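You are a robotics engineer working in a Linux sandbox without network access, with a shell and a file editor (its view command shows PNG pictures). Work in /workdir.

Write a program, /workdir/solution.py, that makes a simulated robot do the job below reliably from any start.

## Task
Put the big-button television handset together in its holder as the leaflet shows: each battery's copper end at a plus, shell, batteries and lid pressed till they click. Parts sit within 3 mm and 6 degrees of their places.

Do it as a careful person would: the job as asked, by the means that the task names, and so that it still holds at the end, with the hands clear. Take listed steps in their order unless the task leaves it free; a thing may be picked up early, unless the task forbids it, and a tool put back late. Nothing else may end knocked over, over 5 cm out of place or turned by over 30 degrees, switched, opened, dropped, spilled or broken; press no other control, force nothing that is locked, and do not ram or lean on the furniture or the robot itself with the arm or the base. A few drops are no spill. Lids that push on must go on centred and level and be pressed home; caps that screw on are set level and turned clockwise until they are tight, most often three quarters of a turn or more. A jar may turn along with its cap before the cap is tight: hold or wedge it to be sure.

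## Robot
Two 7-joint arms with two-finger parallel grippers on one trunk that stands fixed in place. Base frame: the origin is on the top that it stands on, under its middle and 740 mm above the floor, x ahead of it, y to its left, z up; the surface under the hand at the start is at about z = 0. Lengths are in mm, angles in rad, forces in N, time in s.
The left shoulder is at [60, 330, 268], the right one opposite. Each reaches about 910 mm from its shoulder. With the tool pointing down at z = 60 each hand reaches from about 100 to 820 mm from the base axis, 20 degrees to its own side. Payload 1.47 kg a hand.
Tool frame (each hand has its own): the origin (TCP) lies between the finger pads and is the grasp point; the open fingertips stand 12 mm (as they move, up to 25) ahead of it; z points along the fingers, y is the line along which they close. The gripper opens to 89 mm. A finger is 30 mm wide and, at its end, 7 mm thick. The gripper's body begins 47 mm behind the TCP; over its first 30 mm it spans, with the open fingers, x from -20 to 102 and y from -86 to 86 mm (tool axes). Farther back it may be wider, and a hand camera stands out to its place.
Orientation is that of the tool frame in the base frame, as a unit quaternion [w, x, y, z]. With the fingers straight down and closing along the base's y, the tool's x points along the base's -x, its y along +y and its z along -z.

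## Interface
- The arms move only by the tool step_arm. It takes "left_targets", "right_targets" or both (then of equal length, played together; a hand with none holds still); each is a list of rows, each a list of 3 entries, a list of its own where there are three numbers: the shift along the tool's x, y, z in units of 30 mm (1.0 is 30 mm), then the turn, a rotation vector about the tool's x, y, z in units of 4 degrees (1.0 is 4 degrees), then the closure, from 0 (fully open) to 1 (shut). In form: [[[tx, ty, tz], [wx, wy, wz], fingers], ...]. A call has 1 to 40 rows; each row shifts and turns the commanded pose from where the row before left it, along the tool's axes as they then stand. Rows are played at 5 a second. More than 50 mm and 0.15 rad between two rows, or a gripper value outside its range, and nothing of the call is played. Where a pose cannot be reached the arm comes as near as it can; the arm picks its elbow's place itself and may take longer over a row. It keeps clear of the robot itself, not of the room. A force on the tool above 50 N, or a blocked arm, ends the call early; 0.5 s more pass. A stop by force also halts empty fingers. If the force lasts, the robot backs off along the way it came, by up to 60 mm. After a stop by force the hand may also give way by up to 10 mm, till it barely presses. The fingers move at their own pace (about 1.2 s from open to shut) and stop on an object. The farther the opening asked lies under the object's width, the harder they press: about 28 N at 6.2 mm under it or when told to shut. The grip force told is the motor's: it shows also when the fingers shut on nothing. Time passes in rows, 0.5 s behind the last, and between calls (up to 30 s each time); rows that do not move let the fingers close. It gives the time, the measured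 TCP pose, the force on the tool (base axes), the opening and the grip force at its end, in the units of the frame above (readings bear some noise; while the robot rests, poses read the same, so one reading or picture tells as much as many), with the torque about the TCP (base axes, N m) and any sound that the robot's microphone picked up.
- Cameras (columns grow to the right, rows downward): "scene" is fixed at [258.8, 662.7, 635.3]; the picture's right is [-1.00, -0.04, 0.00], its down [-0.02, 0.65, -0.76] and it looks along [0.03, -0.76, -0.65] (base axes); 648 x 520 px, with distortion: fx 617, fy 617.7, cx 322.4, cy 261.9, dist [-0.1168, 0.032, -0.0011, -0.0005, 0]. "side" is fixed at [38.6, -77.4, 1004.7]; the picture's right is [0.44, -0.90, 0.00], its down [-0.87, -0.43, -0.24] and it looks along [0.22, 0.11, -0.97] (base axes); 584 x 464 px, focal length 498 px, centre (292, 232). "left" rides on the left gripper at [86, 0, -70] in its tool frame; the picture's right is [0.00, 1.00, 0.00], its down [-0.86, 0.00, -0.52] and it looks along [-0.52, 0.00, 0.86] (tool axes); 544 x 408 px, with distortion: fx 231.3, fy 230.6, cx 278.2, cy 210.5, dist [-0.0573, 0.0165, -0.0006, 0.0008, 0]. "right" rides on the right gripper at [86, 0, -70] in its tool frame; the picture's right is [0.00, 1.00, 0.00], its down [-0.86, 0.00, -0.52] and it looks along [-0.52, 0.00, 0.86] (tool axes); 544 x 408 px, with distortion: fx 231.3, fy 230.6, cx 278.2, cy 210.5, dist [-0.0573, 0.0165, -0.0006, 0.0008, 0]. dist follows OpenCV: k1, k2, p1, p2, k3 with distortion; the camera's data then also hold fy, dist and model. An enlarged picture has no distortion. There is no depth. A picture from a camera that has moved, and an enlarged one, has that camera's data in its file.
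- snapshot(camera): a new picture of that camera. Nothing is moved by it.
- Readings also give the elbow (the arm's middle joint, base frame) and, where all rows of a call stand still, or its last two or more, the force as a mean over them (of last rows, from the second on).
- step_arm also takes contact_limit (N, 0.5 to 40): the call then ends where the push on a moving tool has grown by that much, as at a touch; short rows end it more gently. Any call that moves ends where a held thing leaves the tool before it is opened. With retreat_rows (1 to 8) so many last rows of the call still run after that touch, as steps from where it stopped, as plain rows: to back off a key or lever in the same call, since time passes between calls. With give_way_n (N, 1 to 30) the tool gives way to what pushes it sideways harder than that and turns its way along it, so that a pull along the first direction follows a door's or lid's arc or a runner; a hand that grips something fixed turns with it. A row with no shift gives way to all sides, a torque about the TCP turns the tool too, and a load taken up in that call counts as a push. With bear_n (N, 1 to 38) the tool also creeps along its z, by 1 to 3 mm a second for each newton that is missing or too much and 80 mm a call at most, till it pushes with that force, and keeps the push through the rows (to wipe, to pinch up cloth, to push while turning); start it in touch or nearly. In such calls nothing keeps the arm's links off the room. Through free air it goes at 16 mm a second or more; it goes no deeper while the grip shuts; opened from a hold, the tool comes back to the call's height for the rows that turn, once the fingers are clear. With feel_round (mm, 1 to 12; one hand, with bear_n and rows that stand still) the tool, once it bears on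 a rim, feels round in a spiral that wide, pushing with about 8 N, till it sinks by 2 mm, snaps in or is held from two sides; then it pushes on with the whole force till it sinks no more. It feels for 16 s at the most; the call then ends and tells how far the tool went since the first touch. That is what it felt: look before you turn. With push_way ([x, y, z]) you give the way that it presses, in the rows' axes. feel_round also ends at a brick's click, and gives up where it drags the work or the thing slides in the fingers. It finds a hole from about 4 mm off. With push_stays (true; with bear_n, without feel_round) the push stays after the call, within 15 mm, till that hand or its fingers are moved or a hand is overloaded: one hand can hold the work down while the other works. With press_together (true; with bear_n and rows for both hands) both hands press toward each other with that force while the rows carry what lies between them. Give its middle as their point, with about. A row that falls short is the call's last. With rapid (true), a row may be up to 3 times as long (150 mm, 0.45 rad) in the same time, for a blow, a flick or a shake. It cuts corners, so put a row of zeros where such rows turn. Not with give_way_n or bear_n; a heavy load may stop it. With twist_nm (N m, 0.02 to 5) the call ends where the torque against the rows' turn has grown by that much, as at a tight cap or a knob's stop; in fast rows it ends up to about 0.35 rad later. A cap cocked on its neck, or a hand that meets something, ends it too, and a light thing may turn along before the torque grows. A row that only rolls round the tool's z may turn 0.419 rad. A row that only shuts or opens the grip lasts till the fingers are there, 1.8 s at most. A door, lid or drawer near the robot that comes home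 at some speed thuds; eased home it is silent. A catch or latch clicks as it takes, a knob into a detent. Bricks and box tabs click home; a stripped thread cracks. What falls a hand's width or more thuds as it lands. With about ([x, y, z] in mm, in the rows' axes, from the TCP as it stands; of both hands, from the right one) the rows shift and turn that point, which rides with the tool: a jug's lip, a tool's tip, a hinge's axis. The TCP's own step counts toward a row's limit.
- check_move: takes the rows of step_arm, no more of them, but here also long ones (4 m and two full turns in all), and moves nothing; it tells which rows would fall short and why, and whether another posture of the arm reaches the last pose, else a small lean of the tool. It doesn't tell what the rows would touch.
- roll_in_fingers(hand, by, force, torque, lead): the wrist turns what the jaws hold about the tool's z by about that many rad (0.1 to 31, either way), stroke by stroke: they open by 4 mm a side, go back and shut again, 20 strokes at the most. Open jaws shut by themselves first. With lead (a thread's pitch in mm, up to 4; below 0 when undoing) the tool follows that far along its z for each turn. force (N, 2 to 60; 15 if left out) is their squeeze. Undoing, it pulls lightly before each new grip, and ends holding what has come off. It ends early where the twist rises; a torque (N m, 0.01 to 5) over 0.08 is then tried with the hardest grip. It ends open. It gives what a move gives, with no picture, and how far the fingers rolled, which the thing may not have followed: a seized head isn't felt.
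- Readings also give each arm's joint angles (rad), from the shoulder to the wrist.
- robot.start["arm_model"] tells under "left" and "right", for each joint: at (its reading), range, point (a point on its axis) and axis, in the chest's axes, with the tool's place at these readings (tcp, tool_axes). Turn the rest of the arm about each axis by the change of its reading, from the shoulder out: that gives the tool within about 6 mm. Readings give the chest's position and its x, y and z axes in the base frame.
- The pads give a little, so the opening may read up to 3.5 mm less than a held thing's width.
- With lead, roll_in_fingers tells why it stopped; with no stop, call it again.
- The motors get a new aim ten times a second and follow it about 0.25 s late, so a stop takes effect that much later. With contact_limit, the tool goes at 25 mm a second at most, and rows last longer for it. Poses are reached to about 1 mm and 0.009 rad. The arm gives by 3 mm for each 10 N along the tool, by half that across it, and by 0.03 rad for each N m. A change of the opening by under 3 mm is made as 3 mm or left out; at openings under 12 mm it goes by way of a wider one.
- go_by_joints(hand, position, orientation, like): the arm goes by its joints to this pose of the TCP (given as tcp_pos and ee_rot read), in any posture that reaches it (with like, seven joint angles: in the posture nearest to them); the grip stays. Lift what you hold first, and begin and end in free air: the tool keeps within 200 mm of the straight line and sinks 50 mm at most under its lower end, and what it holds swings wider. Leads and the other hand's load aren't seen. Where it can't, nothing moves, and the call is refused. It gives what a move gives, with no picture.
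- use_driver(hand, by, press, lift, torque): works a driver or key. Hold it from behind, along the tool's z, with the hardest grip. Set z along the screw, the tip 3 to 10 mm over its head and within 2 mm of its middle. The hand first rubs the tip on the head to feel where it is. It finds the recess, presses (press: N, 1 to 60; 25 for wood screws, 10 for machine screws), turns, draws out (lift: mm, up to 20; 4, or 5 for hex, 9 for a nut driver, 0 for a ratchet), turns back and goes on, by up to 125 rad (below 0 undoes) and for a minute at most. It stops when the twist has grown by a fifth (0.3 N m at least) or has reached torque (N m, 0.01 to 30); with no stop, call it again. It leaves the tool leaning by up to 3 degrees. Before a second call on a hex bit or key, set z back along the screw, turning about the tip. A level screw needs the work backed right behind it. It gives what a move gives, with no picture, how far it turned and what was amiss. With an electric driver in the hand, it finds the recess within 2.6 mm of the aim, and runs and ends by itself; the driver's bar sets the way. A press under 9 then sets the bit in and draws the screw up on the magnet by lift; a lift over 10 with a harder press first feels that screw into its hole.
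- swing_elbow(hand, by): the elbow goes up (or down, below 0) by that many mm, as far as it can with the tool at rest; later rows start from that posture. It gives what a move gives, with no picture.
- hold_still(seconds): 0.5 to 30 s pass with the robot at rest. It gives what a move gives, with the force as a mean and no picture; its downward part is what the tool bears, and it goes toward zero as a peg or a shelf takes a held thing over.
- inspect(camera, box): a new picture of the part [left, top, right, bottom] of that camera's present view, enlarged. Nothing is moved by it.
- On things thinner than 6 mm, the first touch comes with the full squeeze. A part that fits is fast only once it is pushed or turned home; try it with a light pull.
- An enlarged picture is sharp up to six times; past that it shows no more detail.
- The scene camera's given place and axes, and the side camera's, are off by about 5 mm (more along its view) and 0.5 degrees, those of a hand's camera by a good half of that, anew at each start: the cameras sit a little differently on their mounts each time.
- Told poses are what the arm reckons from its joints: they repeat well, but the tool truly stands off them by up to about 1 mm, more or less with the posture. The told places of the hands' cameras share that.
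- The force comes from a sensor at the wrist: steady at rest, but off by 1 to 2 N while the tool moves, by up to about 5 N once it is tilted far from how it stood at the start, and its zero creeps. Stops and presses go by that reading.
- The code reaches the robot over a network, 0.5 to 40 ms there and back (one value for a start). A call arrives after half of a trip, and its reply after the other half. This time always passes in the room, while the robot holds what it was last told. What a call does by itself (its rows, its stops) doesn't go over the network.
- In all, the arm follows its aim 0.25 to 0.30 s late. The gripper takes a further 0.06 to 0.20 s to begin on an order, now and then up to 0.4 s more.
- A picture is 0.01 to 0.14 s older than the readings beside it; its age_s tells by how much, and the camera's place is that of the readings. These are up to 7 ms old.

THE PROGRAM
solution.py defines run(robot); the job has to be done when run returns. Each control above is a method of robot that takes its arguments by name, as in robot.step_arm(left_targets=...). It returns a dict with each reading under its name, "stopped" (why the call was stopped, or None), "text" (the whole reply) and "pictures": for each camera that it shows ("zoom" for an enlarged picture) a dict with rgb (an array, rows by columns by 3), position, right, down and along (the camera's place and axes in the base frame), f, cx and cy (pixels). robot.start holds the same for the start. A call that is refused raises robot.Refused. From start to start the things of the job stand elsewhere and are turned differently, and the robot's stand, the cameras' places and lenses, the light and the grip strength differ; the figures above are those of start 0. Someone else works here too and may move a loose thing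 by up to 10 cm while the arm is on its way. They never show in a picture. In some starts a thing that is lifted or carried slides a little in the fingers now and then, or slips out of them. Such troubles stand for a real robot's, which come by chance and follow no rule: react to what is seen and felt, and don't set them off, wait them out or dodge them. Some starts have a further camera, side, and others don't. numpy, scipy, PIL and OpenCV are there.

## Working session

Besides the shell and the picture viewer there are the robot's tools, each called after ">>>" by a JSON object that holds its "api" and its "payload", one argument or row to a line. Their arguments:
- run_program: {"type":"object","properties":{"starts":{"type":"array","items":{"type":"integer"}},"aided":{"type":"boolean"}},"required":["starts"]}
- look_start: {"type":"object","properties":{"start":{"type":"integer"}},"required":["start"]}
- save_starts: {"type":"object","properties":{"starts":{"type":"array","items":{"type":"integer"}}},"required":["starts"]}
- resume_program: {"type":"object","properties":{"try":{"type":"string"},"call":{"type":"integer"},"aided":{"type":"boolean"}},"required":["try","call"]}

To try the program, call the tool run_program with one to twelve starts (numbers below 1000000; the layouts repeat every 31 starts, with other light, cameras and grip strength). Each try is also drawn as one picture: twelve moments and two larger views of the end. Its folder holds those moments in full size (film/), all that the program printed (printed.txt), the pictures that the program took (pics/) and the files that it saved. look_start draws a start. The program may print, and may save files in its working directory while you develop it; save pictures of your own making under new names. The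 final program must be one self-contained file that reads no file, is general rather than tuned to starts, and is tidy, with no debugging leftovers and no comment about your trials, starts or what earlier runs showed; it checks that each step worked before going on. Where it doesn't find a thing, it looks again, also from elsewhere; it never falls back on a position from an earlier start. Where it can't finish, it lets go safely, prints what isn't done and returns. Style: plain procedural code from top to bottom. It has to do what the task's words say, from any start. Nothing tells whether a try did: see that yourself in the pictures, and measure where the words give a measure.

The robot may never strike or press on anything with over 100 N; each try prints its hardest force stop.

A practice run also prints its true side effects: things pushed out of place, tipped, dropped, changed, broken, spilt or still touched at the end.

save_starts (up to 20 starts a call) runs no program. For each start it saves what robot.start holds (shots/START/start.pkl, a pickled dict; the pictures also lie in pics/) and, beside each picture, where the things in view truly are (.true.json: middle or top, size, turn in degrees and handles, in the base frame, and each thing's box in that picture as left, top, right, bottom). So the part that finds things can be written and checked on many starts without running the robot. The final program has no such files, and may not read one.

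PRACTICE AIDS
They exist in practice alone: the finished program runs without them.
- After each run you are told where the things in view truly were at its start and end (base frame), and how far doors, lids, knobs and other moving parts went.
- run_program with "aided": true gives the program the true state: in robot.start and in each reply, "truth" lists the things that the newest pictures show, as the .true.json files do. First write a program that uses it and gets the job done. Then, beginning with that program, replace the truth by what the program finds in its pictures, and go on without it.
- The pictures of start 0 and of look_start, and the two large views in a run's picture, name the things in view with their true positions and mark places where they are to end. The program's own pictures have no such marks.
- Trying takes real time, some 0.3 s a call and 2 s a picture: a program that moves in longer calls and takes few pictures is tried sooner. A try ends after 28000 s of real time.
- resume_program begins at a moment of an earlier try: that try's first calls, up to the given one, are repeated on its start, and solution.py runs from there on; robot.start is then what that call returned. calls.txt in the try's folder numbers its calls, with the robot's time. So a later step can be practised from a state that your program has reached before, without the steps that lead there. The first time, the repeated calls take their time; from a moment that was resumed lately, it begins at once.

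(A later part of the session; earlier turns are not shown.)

```bash
cd /workdir && sed -n 420,880p solution.py
```

```text
        r2 = x * x + y * y
        radial = 1 + r2 * (k1 + r2 * (k2 + r2 * k3))
        x, y = (x * radial + 2 * p1 * x * y + p2 * (r2 + 2 * x * x),
                y * radial + 2 * p2 * x * y + p1 * (r2 + 2 * y * y))
    return np.stack([x, y], -1) * picture.focal + picture.centre


def snapshot(camera):
    return prepared(job.robot.snapshot(camera=camera)["pictures"][camera], camera)


def hand_view(hand):
    """Where a hand's camera looks now, without a new picture."""
    view = copy(job.first_views[hand])
    view.pose = tool(hand) @ job.first_views[hand].on_tool @ job.mount[hand][0]
    return view


def enlarge(view, point, span):
    """An enlarged picture, about span mm wide, of what the view shows round the point."""
    size = np.array(view.rgb.shape[1::-1])
    width = span * view.focal[0] / apply(inv(view.pose), point)[2]
    half = np.clip(width / size[0], 1 / 6, 0.9) * size / 2
    middle = np.clip(project(view, point), half, size - half)
    box = np.r_[middle - half, middle + half].round().astype(int).tolist()
    return prepared(job.robot.inspect(camera=view.camera, box=box)["pictures"]["zoom"], view.camera)


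# ---------------------------------------------------------------- fitting models to pictures

def hidden(points, eye, model):
    """Which points a prism of the model hides from the eye; all in the model's frame."""
    out = np.zeros(len(points), bool)
    for solid in model:
        if solid.top > solid.bottom:
            start, end = apply(inv(solid.axes), points), apply(inv(solid.axes), eye)
            sides = np.roll(solid.corners, -1, 0) - solid.corners
            sides = sides[:, ::-1] * (1, -1) / norm(sides, axis=1)[:, None]
            faces = np.vstack([np.c_[sides, np.zeros(len(sides))], (0, 0, 1), (0, 0, -1)])
            limits = np.r_[(sides * solid.corners).sum(1), solid.top, -solid.bottom] - 0.15
            slope = (end - start) @ faces.T + 1e-9
            crossing = (limits - start @ faces.T) / slope
            out |= np.where(slope < 0, crossing, 0).max(1) < np.where(slope > 0, crossing, 1).min(1)
    return out


def prism_edges(solid, eye):
    """Rows of point, outward normal across the line of sight and tint along the edges of a prism."""
    eye = apply(inv(solid.axes), eye)
    low, high = [np.c_[solid.corners, np.full(len(solid.corners), z)] for z in (solid.bottom, solid.top)]
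    starts, ends = high, np.roll(high, -1, 0)
    if solid.top > solid.bottom:
        facing = np.cross(ends - high, eye - high)[:, 2] < 0
        upright = (facing != np.roll(facing, 1)) | (len(high) == 4)
        starts, ends = np.vstack([starts, low, low[upright]]), np.vstack([ends, np.roll(low, -1, 0), high[upright]])
    lengths = norm(ends - starts, axis=1)
    counts = np.ceil(np.minimum(lengths / 1.4, 2.2 * np.sqrt(lengths))).astype(int)
    parts = np.concatenate([(np.arange(count) + 1) / (count + 1) for count in counts])
    along = np.repeat(ends - starts, counts, 0)
    points = np.repeat(starts, counts, 0) + parts[:, None] * along
    normals = np.cross(points - eye, along)
    outward = np.where((normals * (points - (low + high).mean(0) / 2)).sum(1) < 0, -1, 1)
    normals *= (outward / norm(normals, axis=1))[:, None]
    return np.c_[apply(solid.axes, points), normals @ solid.axes[:3, :3].T, np.tile(solid.tint, (len(points), 1))]


def visible_edges(picture, model, frame):
    eye = apply(inv(frame), picture.pose[:3, 3])
    edges = np.vstack([prism_edges(solid, eye) for solid in model])
    pixels = project(picture, apply(frame, edges[:, :3]))
    edges = edges[((pixels > 5) & (pixels < np.array(picture.rgb.shape[1::-1]) - 6)).all(1)]
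    for other, place in [(model, frame), *picture.in_front]:
        points = apply(inv(place) @ frame, edges[:, :3])
        edges = edges[~hidden(points, apply(inv(place), picture.pose[:3, 3]), other)]
    return edges[:, :3], edges[:, 3:6], edges[:, 6:]


def sample(image, pixels):
    flat = pixels.reshape(len(pixels), -1, 2).astype(np.float32)
    return cv2.remap(image, flat, None, cv2.INTER_LINEAR, borderMode=cv2.BORDER_REPLICATE).reshape(
        *pixels.shape[:-1], 3)


def contrast(change, tints):
    """The strength of edges from the change of colour across them (edge, trial, colour)."""
    tinted = np.maximum((change * tints[:, None]).sum(2), 0)
    return np.where(tints.any(1)[:, None], tinted, norm(change, axis=2))


def pixel_size(picture, frame):
    return norm(frame[:3, 3] - picture.pose[:3, 3]) / picture.focal[0]


def search(picture, model, frames, span):
    """Of the frames, each shifted level by up to span mm, the one whose edges show best; gives it and its score."""
    ticks = np.linspace(-span, span, 17)
    shifts = np.stack(np.meshgrid(ticks, ticks, [0]), -1).reshape(-1, 3)
    blur = max(span / 14 / pixel_size(picture, frames[0]), 1)
    image = cv2.GaussianBlur(picture.rgb.astype(np.float32), (0, 0), blur)
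    best, most = frames[0], 0
    for frame in frames:
        points, normals, tints = visible_edges(picture, model, frame)
        if len(points) > 10:
            some = slice(None, None, len(points) // 150 + 1)
            points, normals = apply(frame, points[some]), normals[some] @ frame[:3, :3].T
            across = project(picture, points + 0.1 * normals) - project(picture, points)
            across *= (blur / norm(across, axis=1))[:, None]
            pixels = project(picture, points[:, None] + shifts)
            change = sample(image, pixels - across[:, None]) - sample(image, pixels + across[:, None])
            strength = contrast(change, tints[some])
            scores = (strength / (strength + 10)).sum(0) / max(len(points), 70)
            if scores.max() > most:
                best, most = pose(shifts[scores.argmax()]) @ frame, scores.max()
    return best, most


def edge_offsets(picture, model, frame, reach):
    """For each edge point: how a twist of the frame moves it, and how far off the picture shows it (or nan)."""
    points, normals, tints = visible_edges(picture, model, frame)
    if len(points) == 0:
        return np.zeros((0, 7))
    pixels = project(picture, apply(frame, points))
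    across = (project(picture, apply(frame, points + 0.01 * normals)) - pixels) * 100
    scale = norm(across, axis=1)
    across /= scale[:, None]
    count = int(np.clip(reach * np.median(scale), 3, 50))
    ticks = np.arange(-count - 1, count + 2)
    strips = (pixels[:, None, None] + ticks[:, None, None] * across[:, None, None]
              + np.arange(-2, 3)[:, None] * (across[:, ::-1] * (1, -1))[:, None, None])
    colours = sample(picture.smooth, strips).mean(2)
    strength = contrast(colours[:, :-2] - colours[:, 2:], tints)
    peaks = (strength[:, 1:-1] >= np.maximum(strength[:, :-2], strength[:, 2:])) & (strength[:, 1:-1] > picture.grain)
    index = (peaks * np.sqrt(strength[:, 1:-1]) * np.exp(-(ticks[2:-2] / count) ** 2)).argmax(1)
    before, peak, after = [strength[np.arange(len(points)), index + k] for k in range(3)]
    offsets = ticks[index + 2] + (after - before) / np.maximum(2 * (2 * peak - before - after), 1e-6)
    return np.c_[normals, np.cross(points, normals), np.where(peaks.any(1), offsets / scale, np.nan)]


def fit(pictures, model, frame, freedom, reach=1.5):
    """Moves the frame till the model's edges lie on those in the pictures; gives it and the share that do.

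    freedom is how far it may be off along (mm) and about (degrees) its own axes."""
    stiffness = (np.array(freedom) * np.repeat([1, np.pi / 180], 3)) ** -2.0
    close = max(0.25, 1.2 * max(pixel_size(picture, frame) for picture in pictures))
    moved = np.zeros(6)
    for within in np.geomspace(max(reach, 2 * close), 2 * close, 6):
        edges = np.vstack([edge_offsets(picture, model, frame, within) for picture in pictures])
        seen = edges[~np.isnan(edges[:, 6])]
        if len(seen) < 20:
            return frame, 0.0
        levers, offsets, step = seen[:, :6], seen[:, 6], np.zeros(6)
        for spread in within * np.array([0.7, 0.5, 0.35, 0.35]):
            weights = (1 + ((offsets - levers @ step) / spread) ** 2) ** -2 / spread ** 2 / 4
            step = np.linalg.solve(levers.T * weights @ levers + np.diag(stiffness),
                                   levers.T * weights @ offsets - stiffness * moved)
        frame, moved = frame @ twist(step[:3], step[3:]), moved + step
    return frame, (abs(offsets - levers @ step) < close).sum() / max(len(edges), 70)


# ---------------------------------------------------------------- finding things

def height_of(part):
    """The height in its own frame at which a part shows its colour."""
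    return 0.0 if part.model is BATTERY else min(part.model[0].top + 2, 20)


def on_level(view, pixels, z):
    """The points at height z that the view shows at these pixels."""
    matrix = np.vstack([np.c_[np.diag(view.focal), view.centre], (0, 0, 1)])
    lens = np.zeros(5) if view.dist is None else np.array(view.dist, float)
    rays = cv2.undistortPoints(np.array(pixels, float).reshape(-1, 1, 2), matrix, lens)[:, 0]
    rays = np.c_[rays, np.ones(len(rays))] @ view.pose[:3, :3].T
    return view.pose[:3, 3] + rays * ((z - view.pose[2, 3]) / np.minimum(rays[:, 2:], -0.05))


def in_work_area(view, point):
    """Whether a point lies on the table before the leaflet and is not behind the fingers or the robot's mast."""
    for model, frame in [*view.in_front, (MAST, np.eye(4))]:
        if hidden(apply(inv(frame), [point]), apply(inv(frame), view.pose[:3, 3]), model)[0]:
            return False
    if job.bench is None:
        return norm(point) < 1000
    if min(norm(point[:2] - column) for column in SHOULDER.values()) < 75:
        return False
    x, y, _ = apply(inv(job.bench), point)
    return -460 < x < 400 and -380 < y < (330 if x < -200 else 175 if x < 245 else 135)


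def colour_masks(view, part):
    """Where the view has about the part's colour, at several thresholds; the grey parts are a little bluish."""
    white = np.median(view.smooth[:250].reshape(-1, 3), 0).astype(np.float32)
    hue, saturation, value = cv2.split(cv2.cvtColor(view.rgb / white, cv2.COLOR_RGB2HSV))
    if part.colour is not None:
        near = abs(wrap(hue - part.colour[0])) < (28 if part.model is BOARD else 13)
        return [near & (saturation > share * part.colour[1]) for share in (0.3, 0.5, 0.75, 0.9)]
    bands = [(0, high) for high in (0.45, 0.55, 0.65, 0.75)]
    if part.trail:
        bands += [(low, low + 0.33) for low in (0.3, 0.37, 0.44, 0.52, 0.6)]
    red, _, blue = cv2.split(view.smooth / white)
    shades = [(low < value) & (value < high) for low, high in bands]
    shades += [(blue > ratio * red) & (blue < 0.9) for ratio in (1.07, 1.14)]
    return [(saturation < 0.28) & shade for shade in shades]


def has_colour(view, part, frame):
    """Whether the view shows a small part's colour where that part would be."""
    points, _, tints = visible_edges(view, part.model, frame)
    inside = (points[(tints != WOOD).any(1)] + (0, 0, height_of(part))) / 2
    columns, rows = project(view, apply(frame, inside)).astype(int).T
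    return len(points) > 30 and np.any(colour_masks(view, part), 0)[rows, columns].mean() > 0.5


def patches(view, part):
    """Frames of the patches in the view that have about the part's colour and size, the likeliest first."""
    found, astray = [], bool(part.trail)
    thinnest = 1 + 2 * (part.patch[1] // 20) * astray
    for mask in colour_masks(view, part):
        mask = cv2.morphologyEx(mask.astype(np.uint8), cv2.MORPH_OPEN, np.ones((thinnest, thinnest)))
        for contour in cv2.findContours(mask, cv2.RETR_LIST, cv2.CHAIN_APPROX_SIMPLE)[0]:
            if cv2.contourArea(contour, True) < -6:
                outline = on_level(view, contour, part.rest + height_of(part))[:, :2].astype(np.float32)
                centre, size, angle = cv2.minAreaRect(outline)
                misfit = abs((np.sort(size)[::-1] - part.patch) / (9 + 0.14 * part.patch)).max()
                filled = cv2.contourArea(outline) / (size[0] * size[1] + 1)
                if misfit < 1 + 0.6 * astray and filled > 0.55 and in_work_area(view, np.array([*centre, part.rest])):
                    found.append((misfit - filled, pose((*centre, part.rest), angle + 90 * (size[0] < size[1]))))
    frames = []
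    for misfit, frame in sorted(found, key=lambda entry: entry[0]):
        if all(norm(frame[:3, 3] - other[:3, 3]) > 9 for other in frames):
            frames.append(frame)
    return frames


def along_sight(picture, point, z):
    """The point at height z that the picture shows in the same spot as the given one."""
    eye = picture.pose[:3, 3]
    return eye + (point - eye) * (z - eye[2]) / (point[2] - eye[2])


def lying(picture, part, frame, z, roll=0.0, pitch=0.0):
    """The frame of a part that shows where the given one does, but lies at that height and tilt."""
    middle = (0, 0, height_of(part))
    tilted = pose(along_sight(picture, apply(frame, middle), z + middle[2]), yaw_of(frame), pitch)
    return tilted @ twist(turn=(np.radians(roll), 0, 0)) @ inv(pose(middle))


def plain_lies(picture, part, frame):
    """The ways in which a part that is laid out or set down may lie, each with its freedom."""
    ways = [(z, 0) for z in {part.rest, part.foot}]
    if part.model is BATTERY:
        ways += [(13.25, 0), (9.9, 12.7), (9.9, -12.7)]
    depth = 5 if part is job.shell else 0.15
    return [(lying(picture, part, frame, z, 0, slope), (5, 5, depth + bool(slope), 0.01, 0.1 + bool(slope), 10))
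            for z, slope in ways]


def stray_lies(picture, part, frame):
    """The ways in which a part that has fallen may lie, each with its freedom."""
    roll, pitch = np.minimum(900 / part.patch[::-1], 25) * (part.model is not BATTERY, 1)
    tilts = set(product((0, roll, -roll), (0, pitch, -pitch)))
    if part.button:
        tilts |= {(180, 0), *[tilt for angle in (68, -68, 120, -120) for tilt in ((angle, 0), (0, angle))]}
        levels = (0, 19)
    else:
        tilts |= {(2 * roll, 0), (-2 * roll, 0), (0, 2 * pitch), (0, -2 * pitch)}
        levels = (0, 12, 24, 42) if job.back.seated else (0, 12, 24)
    frames = [frame] + [lying(picture, part, frame, part.foot + z, *tilt) for z, tilt in product(levels, tilts)]
    return [(frame, (6, 6, 10, roll + 0.01, pitch, 15)) for frame in frames]


def match(pictures, part, frame, turns, span):
    """The best fit of a part that lies within span mm of the frame, turned about so far; gives frame and share."""
    def likeliest(lies):
        found = []
        for lie, freedom in lies(pictures[0], part, frame):
            middle = pose(apply(lie, (0, 0, height_of(part))))
            frames = [middle @ pose(yaw=turn) @ inv(middle) @ lie for turn in turns]
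            found.append((*search(pictures[0], part.model, frames, span), freedom))
        return sorted(found, key=lambda entry: -entry[1])[:14]

    fits = [fit(pictures, part.model, found, freedom, 2.2) for found, _, freedom in likeliest(plain_lies)]
    for found, _, freedom in likeliest(stray_lies) if part.trail else []:
        found, _ = fit(pictures, part.model, found, freedom, 2.2 + 0.02 * part.patch[0])
        found, share = fit(pictures, part.model, found, freedom, 2.2)
        fits.append((found, share - 0.05))
    return max(fits, key=lambda entry: entry[1])


def identify(view, part, patch, slack=0):
    """Fits the part to an enlarged picture of a patch, or of what lies near it; gives its frame and share."""
    span = 7 + 0.02 * part.patch[0] + slack
    picture = enlarge(view, apply(patch, (0, 0, height_of(part))), 1.2 * part.patch[0] + 26 + 2 * span)
    turns = range(0, part.symmetry, 10)
    if part.model is BATTERY and not slack:
        return max((match([picture], part, patch @ pose(yaw=turn) @ pose((5, 0, 0)), range(-12, 13, 4), span)
                    for turn in (0, 180)), key=lambda entry: entry[1])
    if not (part.button or part.model is BATTERY):
        skews = range(-15, 16, 3) if slack else range(-6, 7, 2)
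        turns = [turn + skew for turn in range(0, part.symmetry, 180) for skew in skews]
    return match([picture], part, patch, turns, span)


def level(frame):
    return pose((*frame[:2, 3], 0), yaw_of(frame))


def search_views():
    """Views in which to look for the holder: those of the start, then new ones from high up."""
    yield from [job.first_views[name] for name in ("scene", "right", "left", "side") if name in job.first_views]
    for way in (-45, 0, 45):
        for hand in SIDE:
            yaw = way * SIDE[hand]
            go(hand, hand_pose((*(SHOULDER[hand] + 380 * pose(yaw=yaw)[:2, 0]), 330), yaw), 330)
            yield snapshot(hand)
            yield snapshot("scene")


def shell_in(view):
    """The front shell's frame as the view shows it, or None."""
    for patch in patches(view, job.shell)[:3]:
        frame, share = identify(view, job.shell, patch)
        if share > 0.5:
            return frame
    return None


def find_holder():
    for view in search_views():
        frame = shell_in(view)
        if frame is not None:
            job.bench = level(frame)
            return
    raise Unfinished("the front shell was not found")


def close_ups(part, frame, span=0):
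    """Enlarged pictures of a part that is taken to be at that frame."""
    span = max(span, min(part.patch[0] + 40, 110))
    return [enlarge(hand_view(job.hand), apply(frame, (*spot, height_of(part))), span) for spot in part.spots]


def shell_model():
    """What there is to see of the front shell."""
    return [hole for hole, part in zip(HOLES, job.parts) if not part.seated] + RIM + POSTS


def calibrate(hand):
    """Finds how the hand's camera really sits, and the shell's true place, from views of the shell."""
    job.mount[hand] = (np.eye(4), 1.0)
    model, middle = shell_model(), pose((0, 0, 17))
    out = job.bench[:2, 3] - SHOULDER[hand]
    shots = []
    for wound, distance, sight in ((40, 260, (-0.3, 0, 1)), (100, 170, (-0.6, 0.35, 1)), (200, 170, (-0.5, -0.3, 1)),
                                   (150, 220, (-0.2, 0.3, 1))):
        yaw = np.degrees(np.arctan2(out[1], out[0])) + SIDE[hand] * wound
        views = [viewpoint(apply(job.bench, (0, 0, 17)), distance, yaw + turn, 0, sight)
                 for turn in (0, 15, -15, 30, -30, 45, -45)]
        go(hand, min(views, key=lambda frame: max(strain(hand, frame), 10)), 100)
        if not shots and len(job.mount) == 1:
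            seen = shell_in(snapshot(hand))
            job.bench = job.bench if seen is None else level(seen)
        pictures = close_ups(job.shell, job.bench)
        frame, _ = search(pictures[0], model, [lying(pictures[0], job.shell, job.bench, z) for z in (-7, 0, 7)], 8)
        for _ in range(2):
            frame, share = fit(pictures, model, frame, (5, 5, 5, 1, 1, 2), 2.5)
        if share > 0.55:
            shots.append((pictures, frame))
    if len(shots) < 2:
        del job.mount[hand]
        return

    def misfit(x):
        errors = [x / (3, 3, 4, 0.4, 0.4, 0.4, 0.5, 50, 50, 0.7, 50)]
        for pictures, frame in shots:
            seen = inv(pictures[0].pose) @ frame @ middle
            seen[2, 3] *= 1 + x[6] / 100
            error = inv(job.bench @ pose(x[7:10], x[10]) @ middle) @ pictures[0].pose @ twist(
                x[:3], np.radians(x[3:6])) @ seen
            errors += [error[:3, 3] / 0.2, np.degrees(turn_of(error)) / (0.2, 0.2, 0.06)]
        return np.concatenate(errors)

    job.bench = level(job.bench)
    x = least_squares(misfit, np.zeros(11)).x
    job.mount[hand] = (twist(x[:3], np.radians(x[3:6])), 1 + x[6] / 100)
    job.shell.place = job.bench = job.bench @ pose(x[7:10], x[10])


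def use(hand):
    """Makes this the working hand."""
    if hand != job.hand:
        park(OTHER[hand])
        job.hand = hand


def calibrate_hands():
    """Calibrates the camera of each hand that reaches the holder, the nearer one last."""
    for hand in sorted(SIDE, key=lambda hand: -norm(job.bench[:2, 3] - SHOULDER[hand])):
        if min(strain(hand, job.bench @ hand_pose((0, 0, 100), yaw)) for yaw in range(0, 360, 90)) < 10:
            use(hand)
            calibrate(hand)
    if not job.mount:
        raise Unfinished("no hand's camera shows the front shell")
    if job.hand not in job.mount:
        use(*job.mount)


def off_holder(frame):
    return (abs(apply(inv(job.bench), frame[:3, 3])[:2]) > (111, 41)).any()


def is_new(part, frame):
    """Whether what shows at that frame is not another part, whose place is known."""
    return all(norm(frame[:3, 3] - other.place[:3, 3]) > 7 for other in job.parts
               if other.place is not None and (other.model is part.model or not other.seated))


def pick_out(view, part, guesses):
    """The frame at which the view shows a missing part, at a patch or near one of the guesses, or None."""
    spots = [patch for patch in patches(view, part) if is_new(part, patch) and (part.trail or off_holder(patch))]
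    best, most = None, 0.58
    for spot, slack in [*product(spots[:4], [0]), *product(guesses, [6])]:
        frame, share = identify(view, part, spot, slack)
        if share > most and is_new(part, frame) and (part.patch[0] > 100 or has_colour(view, part, frame)):
            best, most = frame, share
        if most > 0.72:
            break
    return best


def blind(frame, point):
    """Whether the robot's mast hides the point from the camera of a hand at that pose."""
    return hidden(np.array([point]), apply(frame, CAMERA), MAST)[0]


def look_down(point, distance, heading):
    """Has the working hand look down on the point, along the heading if that is easy; tells whether it can."""
    def cost(frame):
        return effort(job.hand, frame) + 10 * abs(np.sin(np.radians(yaw_of(frame) - heading)))

    job.closure[job.hand] = 0.0
    views = [viewpoint(point, distance, heading + turn, lean) for turn in range(0, 360, 30) for lean in (15, 0, -15)]
    for view in sorted(views, key=cost):
        if strain(job.hand, view) < 100 and not blind(view, point) and in_reach(job.hand, view, 100):
            return go(job.hand, view, 100)
    return False


def survey(part):
    """Makes sure, from close by, of a part that has been found astray; forgets its trail if it lies as if set down."""
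    frame, part.place = part.place, None
    if look_down(apply(frame, (0, 0, height_of(part))), 140 + 0.45 * part.patch[0], yaw_of(frame) + 90):
        frame, share = identify(hand_view(job.hand), part, frame)
        if share > (0.55 if part.button else 0.7) and is_new(part, frame):
            part.place = frame
            if frame[2, 2] > 0.9999 and min(abs(frame[2, 3] - z) for z in (part.rest, part.foot)) < 0.5:
                part.trail = []


def look_for(part):
    """Looks where a part may have fallen, then over the table from one place after another, till it shows."""
    across = yaw_of(job.bench) + 90
```

```bash
cd /workdir && sed -n 880,1322p solution.py
```

```text
    across = yaw_of(job.bench) + 90
    looks = [(apply(job.bench, (*spot, 0)), 340, across, []) for spot in (
        (0, -120), (0, 60), (-190, -20), (190, -60), (-170, -170), (60, -220), (-200, 130), (0, 0))]
    if part.trail:
        middle = np.mean([frame[:3, 3] for frame in part.trail], 0)
        guesses = [] if part.button else part.trail
        looks = [(middle, 220 + 0.4 * part.patch[0], heading, guesses) for heading in (across, across + 90)] + looks
    for hand, (point, distance, heading, guesses) in product(sorted(job.mount, key=job.hand.__ne__), looks):
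        use(hand)
        if not look_down(point, distance, heading):
            continue
        view = snapshot(hand)
        for other in job.parts:
            if other.place is None:
                other.place = pick_out(view, other, guesses if other is part else [])
        if part.place is not None and part.trail:
            survey(part)
        if part.place is not None:
            return
    if part.trail:
        raise Unfinished(f"the {part.name} was not found")
    lose(part, [job.bench])
    look_for(part)


def lose(part, frames):
    """Notes that a part may have fallen near those frames."""
    part.place, part.trail = None, []
    for frame in frames:
        spot = raised(level(frame), part.foot + (40 if job.back.seated else 15))
        if all(norm(spot[:3, 3] - other[:3, 3]) > 12 for other in part.trail):
            part.trail.append(spot)


# ---------------------------------------------------------------- taking parts

# A way of taking a part is the hand, its turn against the part and its slant: how far it leans, is set off along the
# fingers' width and is turned off the square. A part that is taken at a slant is set down and taken anew.
SLANTS = sorted((60 * any(slant) + np.dot(np.abs(slant), (1.3, 1, 1)), slant)
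                for slant in product((0, 22, -22, 35, -35), (0, 11, -11), (0, 12, -12, 25, -25)))


def grip(part, turn, lean=0, aside=0, skew=0):
    """The hand's pose in the frame of a part that it takes."""
    dip = min(part.patch[turn % 180 // 90] / 2, 15) * np.tan(np.radians(abs(lean)))
    fingertips = hand_pose((part.handle, 0, part.tips + max(dip - 1.9, 0)), turn + skew, lean)
    return fingertips @ pose((aside, 0, -tip_length(part.widths[turn % 180])))


def surroundings(part):
    """The models and frames of the things that stand about a part."""
    things = [(other.model + SLAB * (other.model is BOARD), other.place) for other in job.parts
              if other.name != part.name and other.place is not None]
    if part.model is BATTERY and 12.5 < part.place[2, 3] < 14 and not part.trail:
        things.append((PEGS, part.place))
    return things + [(BENCH + POSTS, job.bench)]


def covered(points, things):
    """The share of the points that lie in or under one of the things."""
    return np.any([hidden(apply(inv(frame), points), apply(inv(frame), (0, 0, 1e5)), model)
                   for model, frame in things], 0).mean()


def crowding(part, frame, width, spare):
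    """How badly other things stand in the way of fingers that come down on a part, open to its width and to spare."""
    shares = []
    for margin in (0, 4):
        edge = (width + spare) / 2 + margin
        fingers = [(x, side * y, tip_length(width) - back) for x in np.linspace(-16 - margin, 16 + margin, 9)
                   for side in (-1, 1) for y, back in ((width / 2 + 1, 0), (edge, 0), (edge + 7, 0), (edge + 12, 10))]
        shares.append(covered(apply(frame, fingers), surroundings(part)))
    return 150 * (shares[0] > 0) + 400 * shares[0] + 200 * shares[1]


def best_way(part):
    """The best way of taking a part and, where it fits several ways round, the best seat."""
    seats = [part.seat @ pose(yaw=turn) for turn in range(0, 360, part.symmetry)]
    if part.model is LID:
        seats = [min(seats, key=lambda seat: norm(turn_of(inv(part.base.place @ seat) @ part.place)))]
    best, least = None, np.inf
    for (awkwardness, slant), axis, half in product(SLANTS, part.widths, part.faces):
        if awkwardness - 40 > least or (slant[2] and not (part.button or (part.model is BATTERY and axis))):
            continue
        start = part.place @ grip(part, axis + half, *slant)
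        failures = [(20, 60)[way[2] == slant] for way in part.failed if way[1] % 180 == axis]
        hindrance = (awkwardness + crowding(part, start, part.widths[axis], part.play) + 0.6 * part.widths[axis]
                     + sum(failures) + 100 * blind(raised(start, 35), part.place[:3, 3]))
        for hand, seat in product(job.mount, seats):
            way, end = (hand, axis + half, slant), part.base.place @ seat @ grip(part, axis + half)
            cost = (hindrance + effort(hand, start) + strain(hand, end) + 60 * (hand != job.hand)
                    + 0.08 * abs(winding(hand, start) - winding(hand, end))
                    + 80 * part.failed.count(way) + 1000 * (way in part.barred) - 40 * (way == part.way))
            if cost < least:
                best, least = (way, seat), cost
    return best


def plan(part):
    """Settles the way of taking a part. One that lies far back shows that the leaflet ends short of it."""
    x, y, _ = apply(inv(job.bench), part.place[:3, 3])
    if y > 160:
        job.leaflet_end = np.clip(x + 25, job.leaflet_end, -175)
    for _ in range(40):
        part.way, part.seat = best_way(part)
        hand, part.turn, part.slant = part.way
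        part.grip, part.width = grip(part, part.turn, *part.slant), part.widths[part.turn % 180]
        use(hand)
        straighten(hand)
        job.closure[hand] = 1 - (part.width + 20) / 89
        if in_reach(hand, raised(part.place @ part.grip, 35), CROSSING, part.place @ part.grip):
            return
        part.barred.append(part.way)


def hover(frame, opening):
    """Takes the empty hand to where its camera shows what lies under that pose."""
    job.closure[job.hand] = 1 - opening / 89
    return go(job.hand, raised(frame, 35), CROSSING)


def locate(part):
    """Takes a close look at a loose part and tells whether it is still there."""
    frame, share = match(close_ups(part, part.place), part, part.place, (-4, 0, 4), 7)
    if share > 0.45:
        part.place = frame
    else:
        part.failed.append(part.way)
        lose(part, [part.place])
    return part.place is not None


def holding(part):
    """Whether the fingers, told to shut, stand at the part's width."""
    set_opening(job.hand, 0)
    return abs(job.now[job.hand + "_opening"] - part.width) < 3


def grasp(part):
    """Comes down on a part with open fingers and shuts them; tells whether they hold it."""
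    hand, goal = job.hand, part.place @ part.grip
    deeper = 2 if part.trail else 0
    job.closure[hand] = 1 - (part.width + part.play) / 89
    if creep(hand, backed(goal, -deeper), backed(goal, 14)) > part.shallow + 2 * deeper:
        return False
    squared = part.place @ pose(yaw=part.slant[2])
    part.held = inv(goal) @ squared
    part.held[[0, 2], 3] = (inv(tool(hand)) @ squared)[[0, 2], 3]
    job.load = part
    return holding(part)


def let_go(part):
    if job.closure[job.hand] == 1:
        set_opening(job.hand, max(job.now[job.hand + "_opening"], part.width) + 8)
    part.held = job.load = None
    lift(job.hand, 30)


def pick_up(part):
    """Takes a part that has been found; tells whether that worked."""
    plan(part)
    if not (part.button or part.trail) and hover(part.base.place @ part.seat @ grip(part, part.turn), 60):
        measure_base(part)
    if hover(raised(part.place, 20 * bool(part.trail)) @ part.grip, part.width + 20):
        if not (part.trail or (locate(part) and best_way(part)[0] == part.way)):
            return False
        if grasp(part):
            return True
        let_go(part)
        lose(part, [part.place])
    part.failed.append(part.way)
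    return False


def room_for(part):
    """Points just above the ground, in a part's frame, that cover it and the room for the fingers round it."""
    return list(product(*[np.linspace(-1, 1, 9) * (size / 2 + 30) for size in part.patch], [1 - part.foot]))


def free_spot(part):
    """A place on the bare table where the part is easy to set down and to take."""
    things, room, options = surroundings(part), room_for(part), []
    for x, y in product(np.arange(-200, 80 - part.patch[0] / 2, 20), range(-190, 31, 20)):
        spot = pose(apply(job.bench, (x, y, part.foot)), yaw_of(part.place))
        cost = 2000 * covered(apply(spot, room), things) + 0.05 * norm((spot - part.place)[:2, 3])
        for turn in range(0, 360, 45 if part.tipping else 360):
            frame, again = spot @ pose(yaw=turn, pitch=part.tipping), spot @ pose(yaw=turn) @ grip(part, part.turn)
            options.append((cost + effort(job.hand, frame @ part.grip) + strain(job.hand, again), frame))
    return min(options, key=lambda option: option[0])[1]


def set_down(part):
    """Sets the held part down on the bare table; if it has been lost, notes where."""
    hand, place = job.hand, free_spot(part)
    goal = place @ inv(part.held)
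    if holding(part):
        go(hand, raised(goal, 15), CROSSING)
    if holding(part):
        creep(hand, raised(goal, -5))
        part.place, part.trail = pose((*(tool(hand) - goal)[:2, 3], 0)) @ place, []
    else:
        lose(part, [frame @ part.held for frame in (*job.way, tool(hand)) if norm((frame - tool(hand))[:3, 3]) < 75])
    part.way = None
    part.failed.clear()
    part.barred.clear()
    let_go(part)


def turn_over(part):
    """Takes a tumbled button by the sides of its flange and sets it down a good way nearer to upright."""
    stem, side = part.place[:3, 2], int(abs(part.place[2, 1]) < abs(part.place[2, 0]))
    across = np.cross(stem, (0, 0, 1))
    if len(part.model[0].corners) == 4:
        across = np.copysign(1, across @ part.place[:3, side]) * part.place[:3, side]
    flange = pose(apply(part.place, (0, 0, 6.6)), np.degrees(np.arctan2(-across[0], across[1])))
    stand_in = copy(part)
    vars(stand_in).update(place=flange, widths={0: part.patch[side]}, handle=-4, tips=-4, foot=10, shallow=0, play=10,
                          faces=(0,), tipping=50)
    if pick_up(stand_in):
        set_down(stand_in)
    lose(part, stand_in.trail or [stand_in.place])


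# ---------------------------------------------------------------- putting parts in

def sits_well(part):
    """Looks at the held part and tells whether it still sits in the fingers as it was taken."""
    frame = tool(job.hand) @ part.held
    pictures, freedom = close_ups(part, frame), (*np.roll((2, 0.4), part.turn % 180 // 90), 0.1, 0.2, 0.2, 0.2)
    seen, share = fit(pictures, part.model, frame, freedom, 2)
    slid = max(fit(pictures, part.model, raised(frame, -by), freedom, 2)[1] for by in (3, 6, 9, 12))
    return share > max(slid - 0.17, 0.2) and norm(seen[:3, 3] - frame[:3, 3]) < 1.8


def measure_base(part):
    """Brings the place of what the part goes into up to date, if the camera shows enough of it."""
    base = part.base
    pictures = close_ups(part, base.place @ part.seat, 120)
    for picture in pictures:
        picture.in_front += [(other.model, other.place) for other in job.parts if other.seated and other.base is base]
        if part.held is not None:
            picture.in_front.append((part.model, tool(job.hand) @ part.held))
    model = shell_model() if base is job.shell else base.model
    near, far = [fit(pictures, model, start, (1.5, 1.5, 0.03, 0.02, 0.02, 0.4), 2)
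                 for start in (base.place, search(pictures[0], model, [base.place], 4)[0])]
    frame, share = far if far[1] > near[1] + 0.1 else near
    if share > 0.4:
        base.place = frame


def in_seat(part, frame):
    """Whether a part at that frame lies in its seat, or near enough to it to be pressed home."""
    error, slack = inv(part.base.place @ part.seat) @ frame, 1.8 if part.press else 1
    return norm(error[:3, 3]) < 2.8 * slack and abs(wrap(yaw_of(error), part.symmetry)) < 4.5 and error[2, 2] > 0.985


def seen_seated(part):
    """The frame at which the camera, from where it is, shows a part in its seat, or None."""
    seat = part.base.place @ part.seat
    frame, share = fit(close_ups(part, seat), part.model, seat, (2, 2, 0.3, 0.3, 0.3, 3), 2.5)
    return frame if share >= (0.4 if part.press else 0.6) and in_seat(part, frame) else None


def shows_seated(part):
    """Tells whether a part that has been let go shows in its seat; if not, it counts as lost."""
    part.place = seen_seated(part)
    if part.place is None:
        lose(part, [*part.trail, part.base.place @ part.seat])
    return part.place is not None


def lower_in(part):
    """Lowers the held part into its seat, feeling for it if need be; tells whether it got there."""
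    if part.button:
        measure_base(part)
    hand, goal = job.hand, part.base.place @ part.seat @ inv(part.held)
    above = creep(hand, raised(goal, part.release), raised(goal, part.entry + 2))
    for feeling in ({}, {"feel_round": 3}):
        if above > part.leeway:
            bear(hand, 6, 5, **feeling)
            above = tool(hand)[2, 3] - goal[2, 3] - part.release
    if part.button and above < -1:
        lift(hand, -above)  # the fingers need to be over the shell's rim to open
    if above < part.leeway + 0.4:
        return True
    # A long part that has slid down in the fingers is in all the same, and would take the shell along if drawn out.
    return part.patch[0] > 100 and seen_seated(part) is not None


def put_in(part):
    """Carries the held part to its seat, lets go of it there and looks at it; if it won't go in, sets it down."""
    clicks = job.clicks
    above = raised(part.base.place @ part.seat, part.entry + 5) @ inv(part.held)
    if go(job.hand, above, CROSSING) and sits_well(part) and (lower_in(part) or job.clicks > clicks):
        let_go(part)
    else:
        set_down(part)
        if part.place is not None:
            return
    hover(part.base.place @ part.seat @ part.grip, part.width + 24)
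    shows_seated(part)


def touch(part, spots, turns=(0, 180)):
    """Sets shut fingertips down towards the handiest of these spots of a part; tells whether the hand got there."""
    hand = job.hand
    goals = [hand_pose(spot + (0, 0, 24.3), yaw_of(part.place) + turn)
             for spot, turn in product(apply(part.place, spots), turns)]
    goal = min(goals, key=lambda at: effort(hand, at) + crowding(part, at, 0, 0) + norm((at - part.place)[:2, 3]))
    set_opening(hand, 0)
    if not go(hand, raised(goal, 45), CROSSING):
        return False
    creep(hand, goal, raised(goal, 12))
    return True


def press_home(part, clicks):
    """Presses on a part with shut fingers; tells whether more than so many clicks have been heard by then."""
    if touch(part, [(0, 0, part.press - 2)]):
        for force in (12, 22, 30, 38):
            bear(job.hand, force, 8)
            if job.clicks > clicks:
                break
        lift(job.hand, 30)
    return job.clicks > clicks


def drag(part):
    """Draws a part that is hemmed in a little way into the clear; the back shell is drawn by its battery bay."""
    things, room = surroundings(part), apply(part.place, room_for(part))
    shift = min((pose(35 * pose(yaw=way)[:3, 0]) for way in range(0, 360, 30)),
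                key=lambda shift: covered(apply(shift, room), things))
    spots = list(product(np.linspace(-0.5, 0.5, 5) * part.patch[0], np.linspace(-0.3, 0.3, 3) * part.patch[1], [0]))
    if touch(part, [(-49.5, 0, 10)]) if part is job.back else touch(part, spots, range(0, 360, 15)):
        start = job.aim[job.hand]
        play(job.hand, [start] * 5 + line(start, shift @ start, 3), bear_n=4, give_way_n=8)
        lift(job.hand, 30)
    part.failed.append(part.failed[-1])
    lose(part, [part.place, shift @ part.place])


# ---------------------------------------------------------------- the job

def begin(robot):
    job.robot, job.now = robot, dict(robot.start)
    job.mount, job.closure, job.bench, job.hand, job.clicks = {}, {"left": 0.0, "right": 0.0}, None, None, 0
    job.leaflet_end, job.load = -300, None
    job.aim = {hand: tool(hand) for hand in SIDE}
    job.shell = thing("front shell", HOLES, None, (196, 56), spots=[(-45, 0), (45, 0)])
    job.parts = handset_parts(job.shell)
    job.back = job.parts[9]
    job.first_views = {name: prepared(picture, name) for name, picture in robot.start["pictures"].items()}
    for hand in SIDE:
        job.first_views[hand].on_tool = inv(tool(hand)) @ job.first_views[hand].pose


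def assemble(part):
    """Takes a part and puts it in; one that lies askew or is hard to get at is first set down in the clear."""
    clicks, presses = job.clicks, 0
    for _ in range(16):
        if part.place is None:
            look_for(part)
        if in_seat(part, part.place) and presses < 2:
            if part.press is None or press_home(part, clicks):
                part.place = part.base.place @ part.seat if part.press else part.place
                part.trail, part.seated = [], True
                return
            presses += 1
            lose(part, [part.place])
        elif len(part.failed) % 4 == 3 and off_holder(part.place):
            drag(part)
        elif part.button and part.place[2, 2] < 0.6:
            turn_over(part)
        elif pick_up(part):
            presses = 0
            if part.trail or any(part.slant):
                set_down(part)
            else:
                put_in(part)
    raise Unfinished(f"the {part.name} would not go in")


def check_buttons(buttons):
    """Looks the buttons over, since putting in one may have nudged another, and sees to any that is out of place."""
    for heading in (90, 0, 45):
        if buttons and look_down(apply(job.bench, (0, 0, 25)), 190, yaw_of(job.bench) + heading):
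            buttons = [part for part in buttons if not shows_seated(part)]
    for part in buttons:
        part.seated = False
        assemble(part)


def plus_ahead(picture, seat):
    """How much brighter the cross stroke of a plus shows at a battery seat's +x end than at the other, -1 to 1."""
    strokes = [[[(end * x, y + along, -5.25) for along in np.linspace(-2.5, 2.5, 6)]
                for x, y in product(np.linspace(13, 17, 9), range(-2, 3))] for end in (1, -1)]
    ahead, behind = sample(picture.smooth, project(picture, apply(seat, strokes))).mean(3).min(2).max(1)
    return (ahead - behind) / (ahead + behind)


def read_marks(batteries):
    """Turns each battery's seat so that the copper end comes to lie at the plus that is printed in the bay."""
    bay = apply(job.back.place, (-49.5, 0, 9))
    for heading in (90, 0, 45):
        if look_down(bay, 150, yaw_of(job.bench) + heading):
            measure_base(batteries[0])
            picture = enlarge(hand_view(job.hand), bay, 80)
            readings = [plus_ahead(picture, job.back.place @ part.seat) for part in batteries]
            if min(readings) < -0.12 and max(readings) > 0.12:
                for part, reading in zip(batteries, readings):
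                    part.seat = part.seat @ pose(yaw=180 * (reading < 0))
                return
    raise Unfinished("the plus marks could not be read")


def withdraw():
    """Sets down what is held and takes the hand clear."""
    if job.load:
        set_down(job.load)
    if job.hand:
        park(job.hand)


def run(robot):
    begin(robot)
    *buttons, board, back, first_battery, second_battery, lid = job.parts
    try:
        find_holder()
        calibrate_hands()
        for part in buttons:
            assemble(part)
        check_buttons(buttons)
        assemble(board)
        assemble(back)
        read_marks([first_battery, second_battery])
        assemble(first_battery)
        assemble(second_battery)
        assemble(lid)
        print("The handset is put together.")
    except (Unfinished, robot.Refused) as trouble:
        print(f"Stopped: {trouble}. Not fitted:", ", ".join(part.name for part in job.parts if not part.seated))
    withdraw()
```

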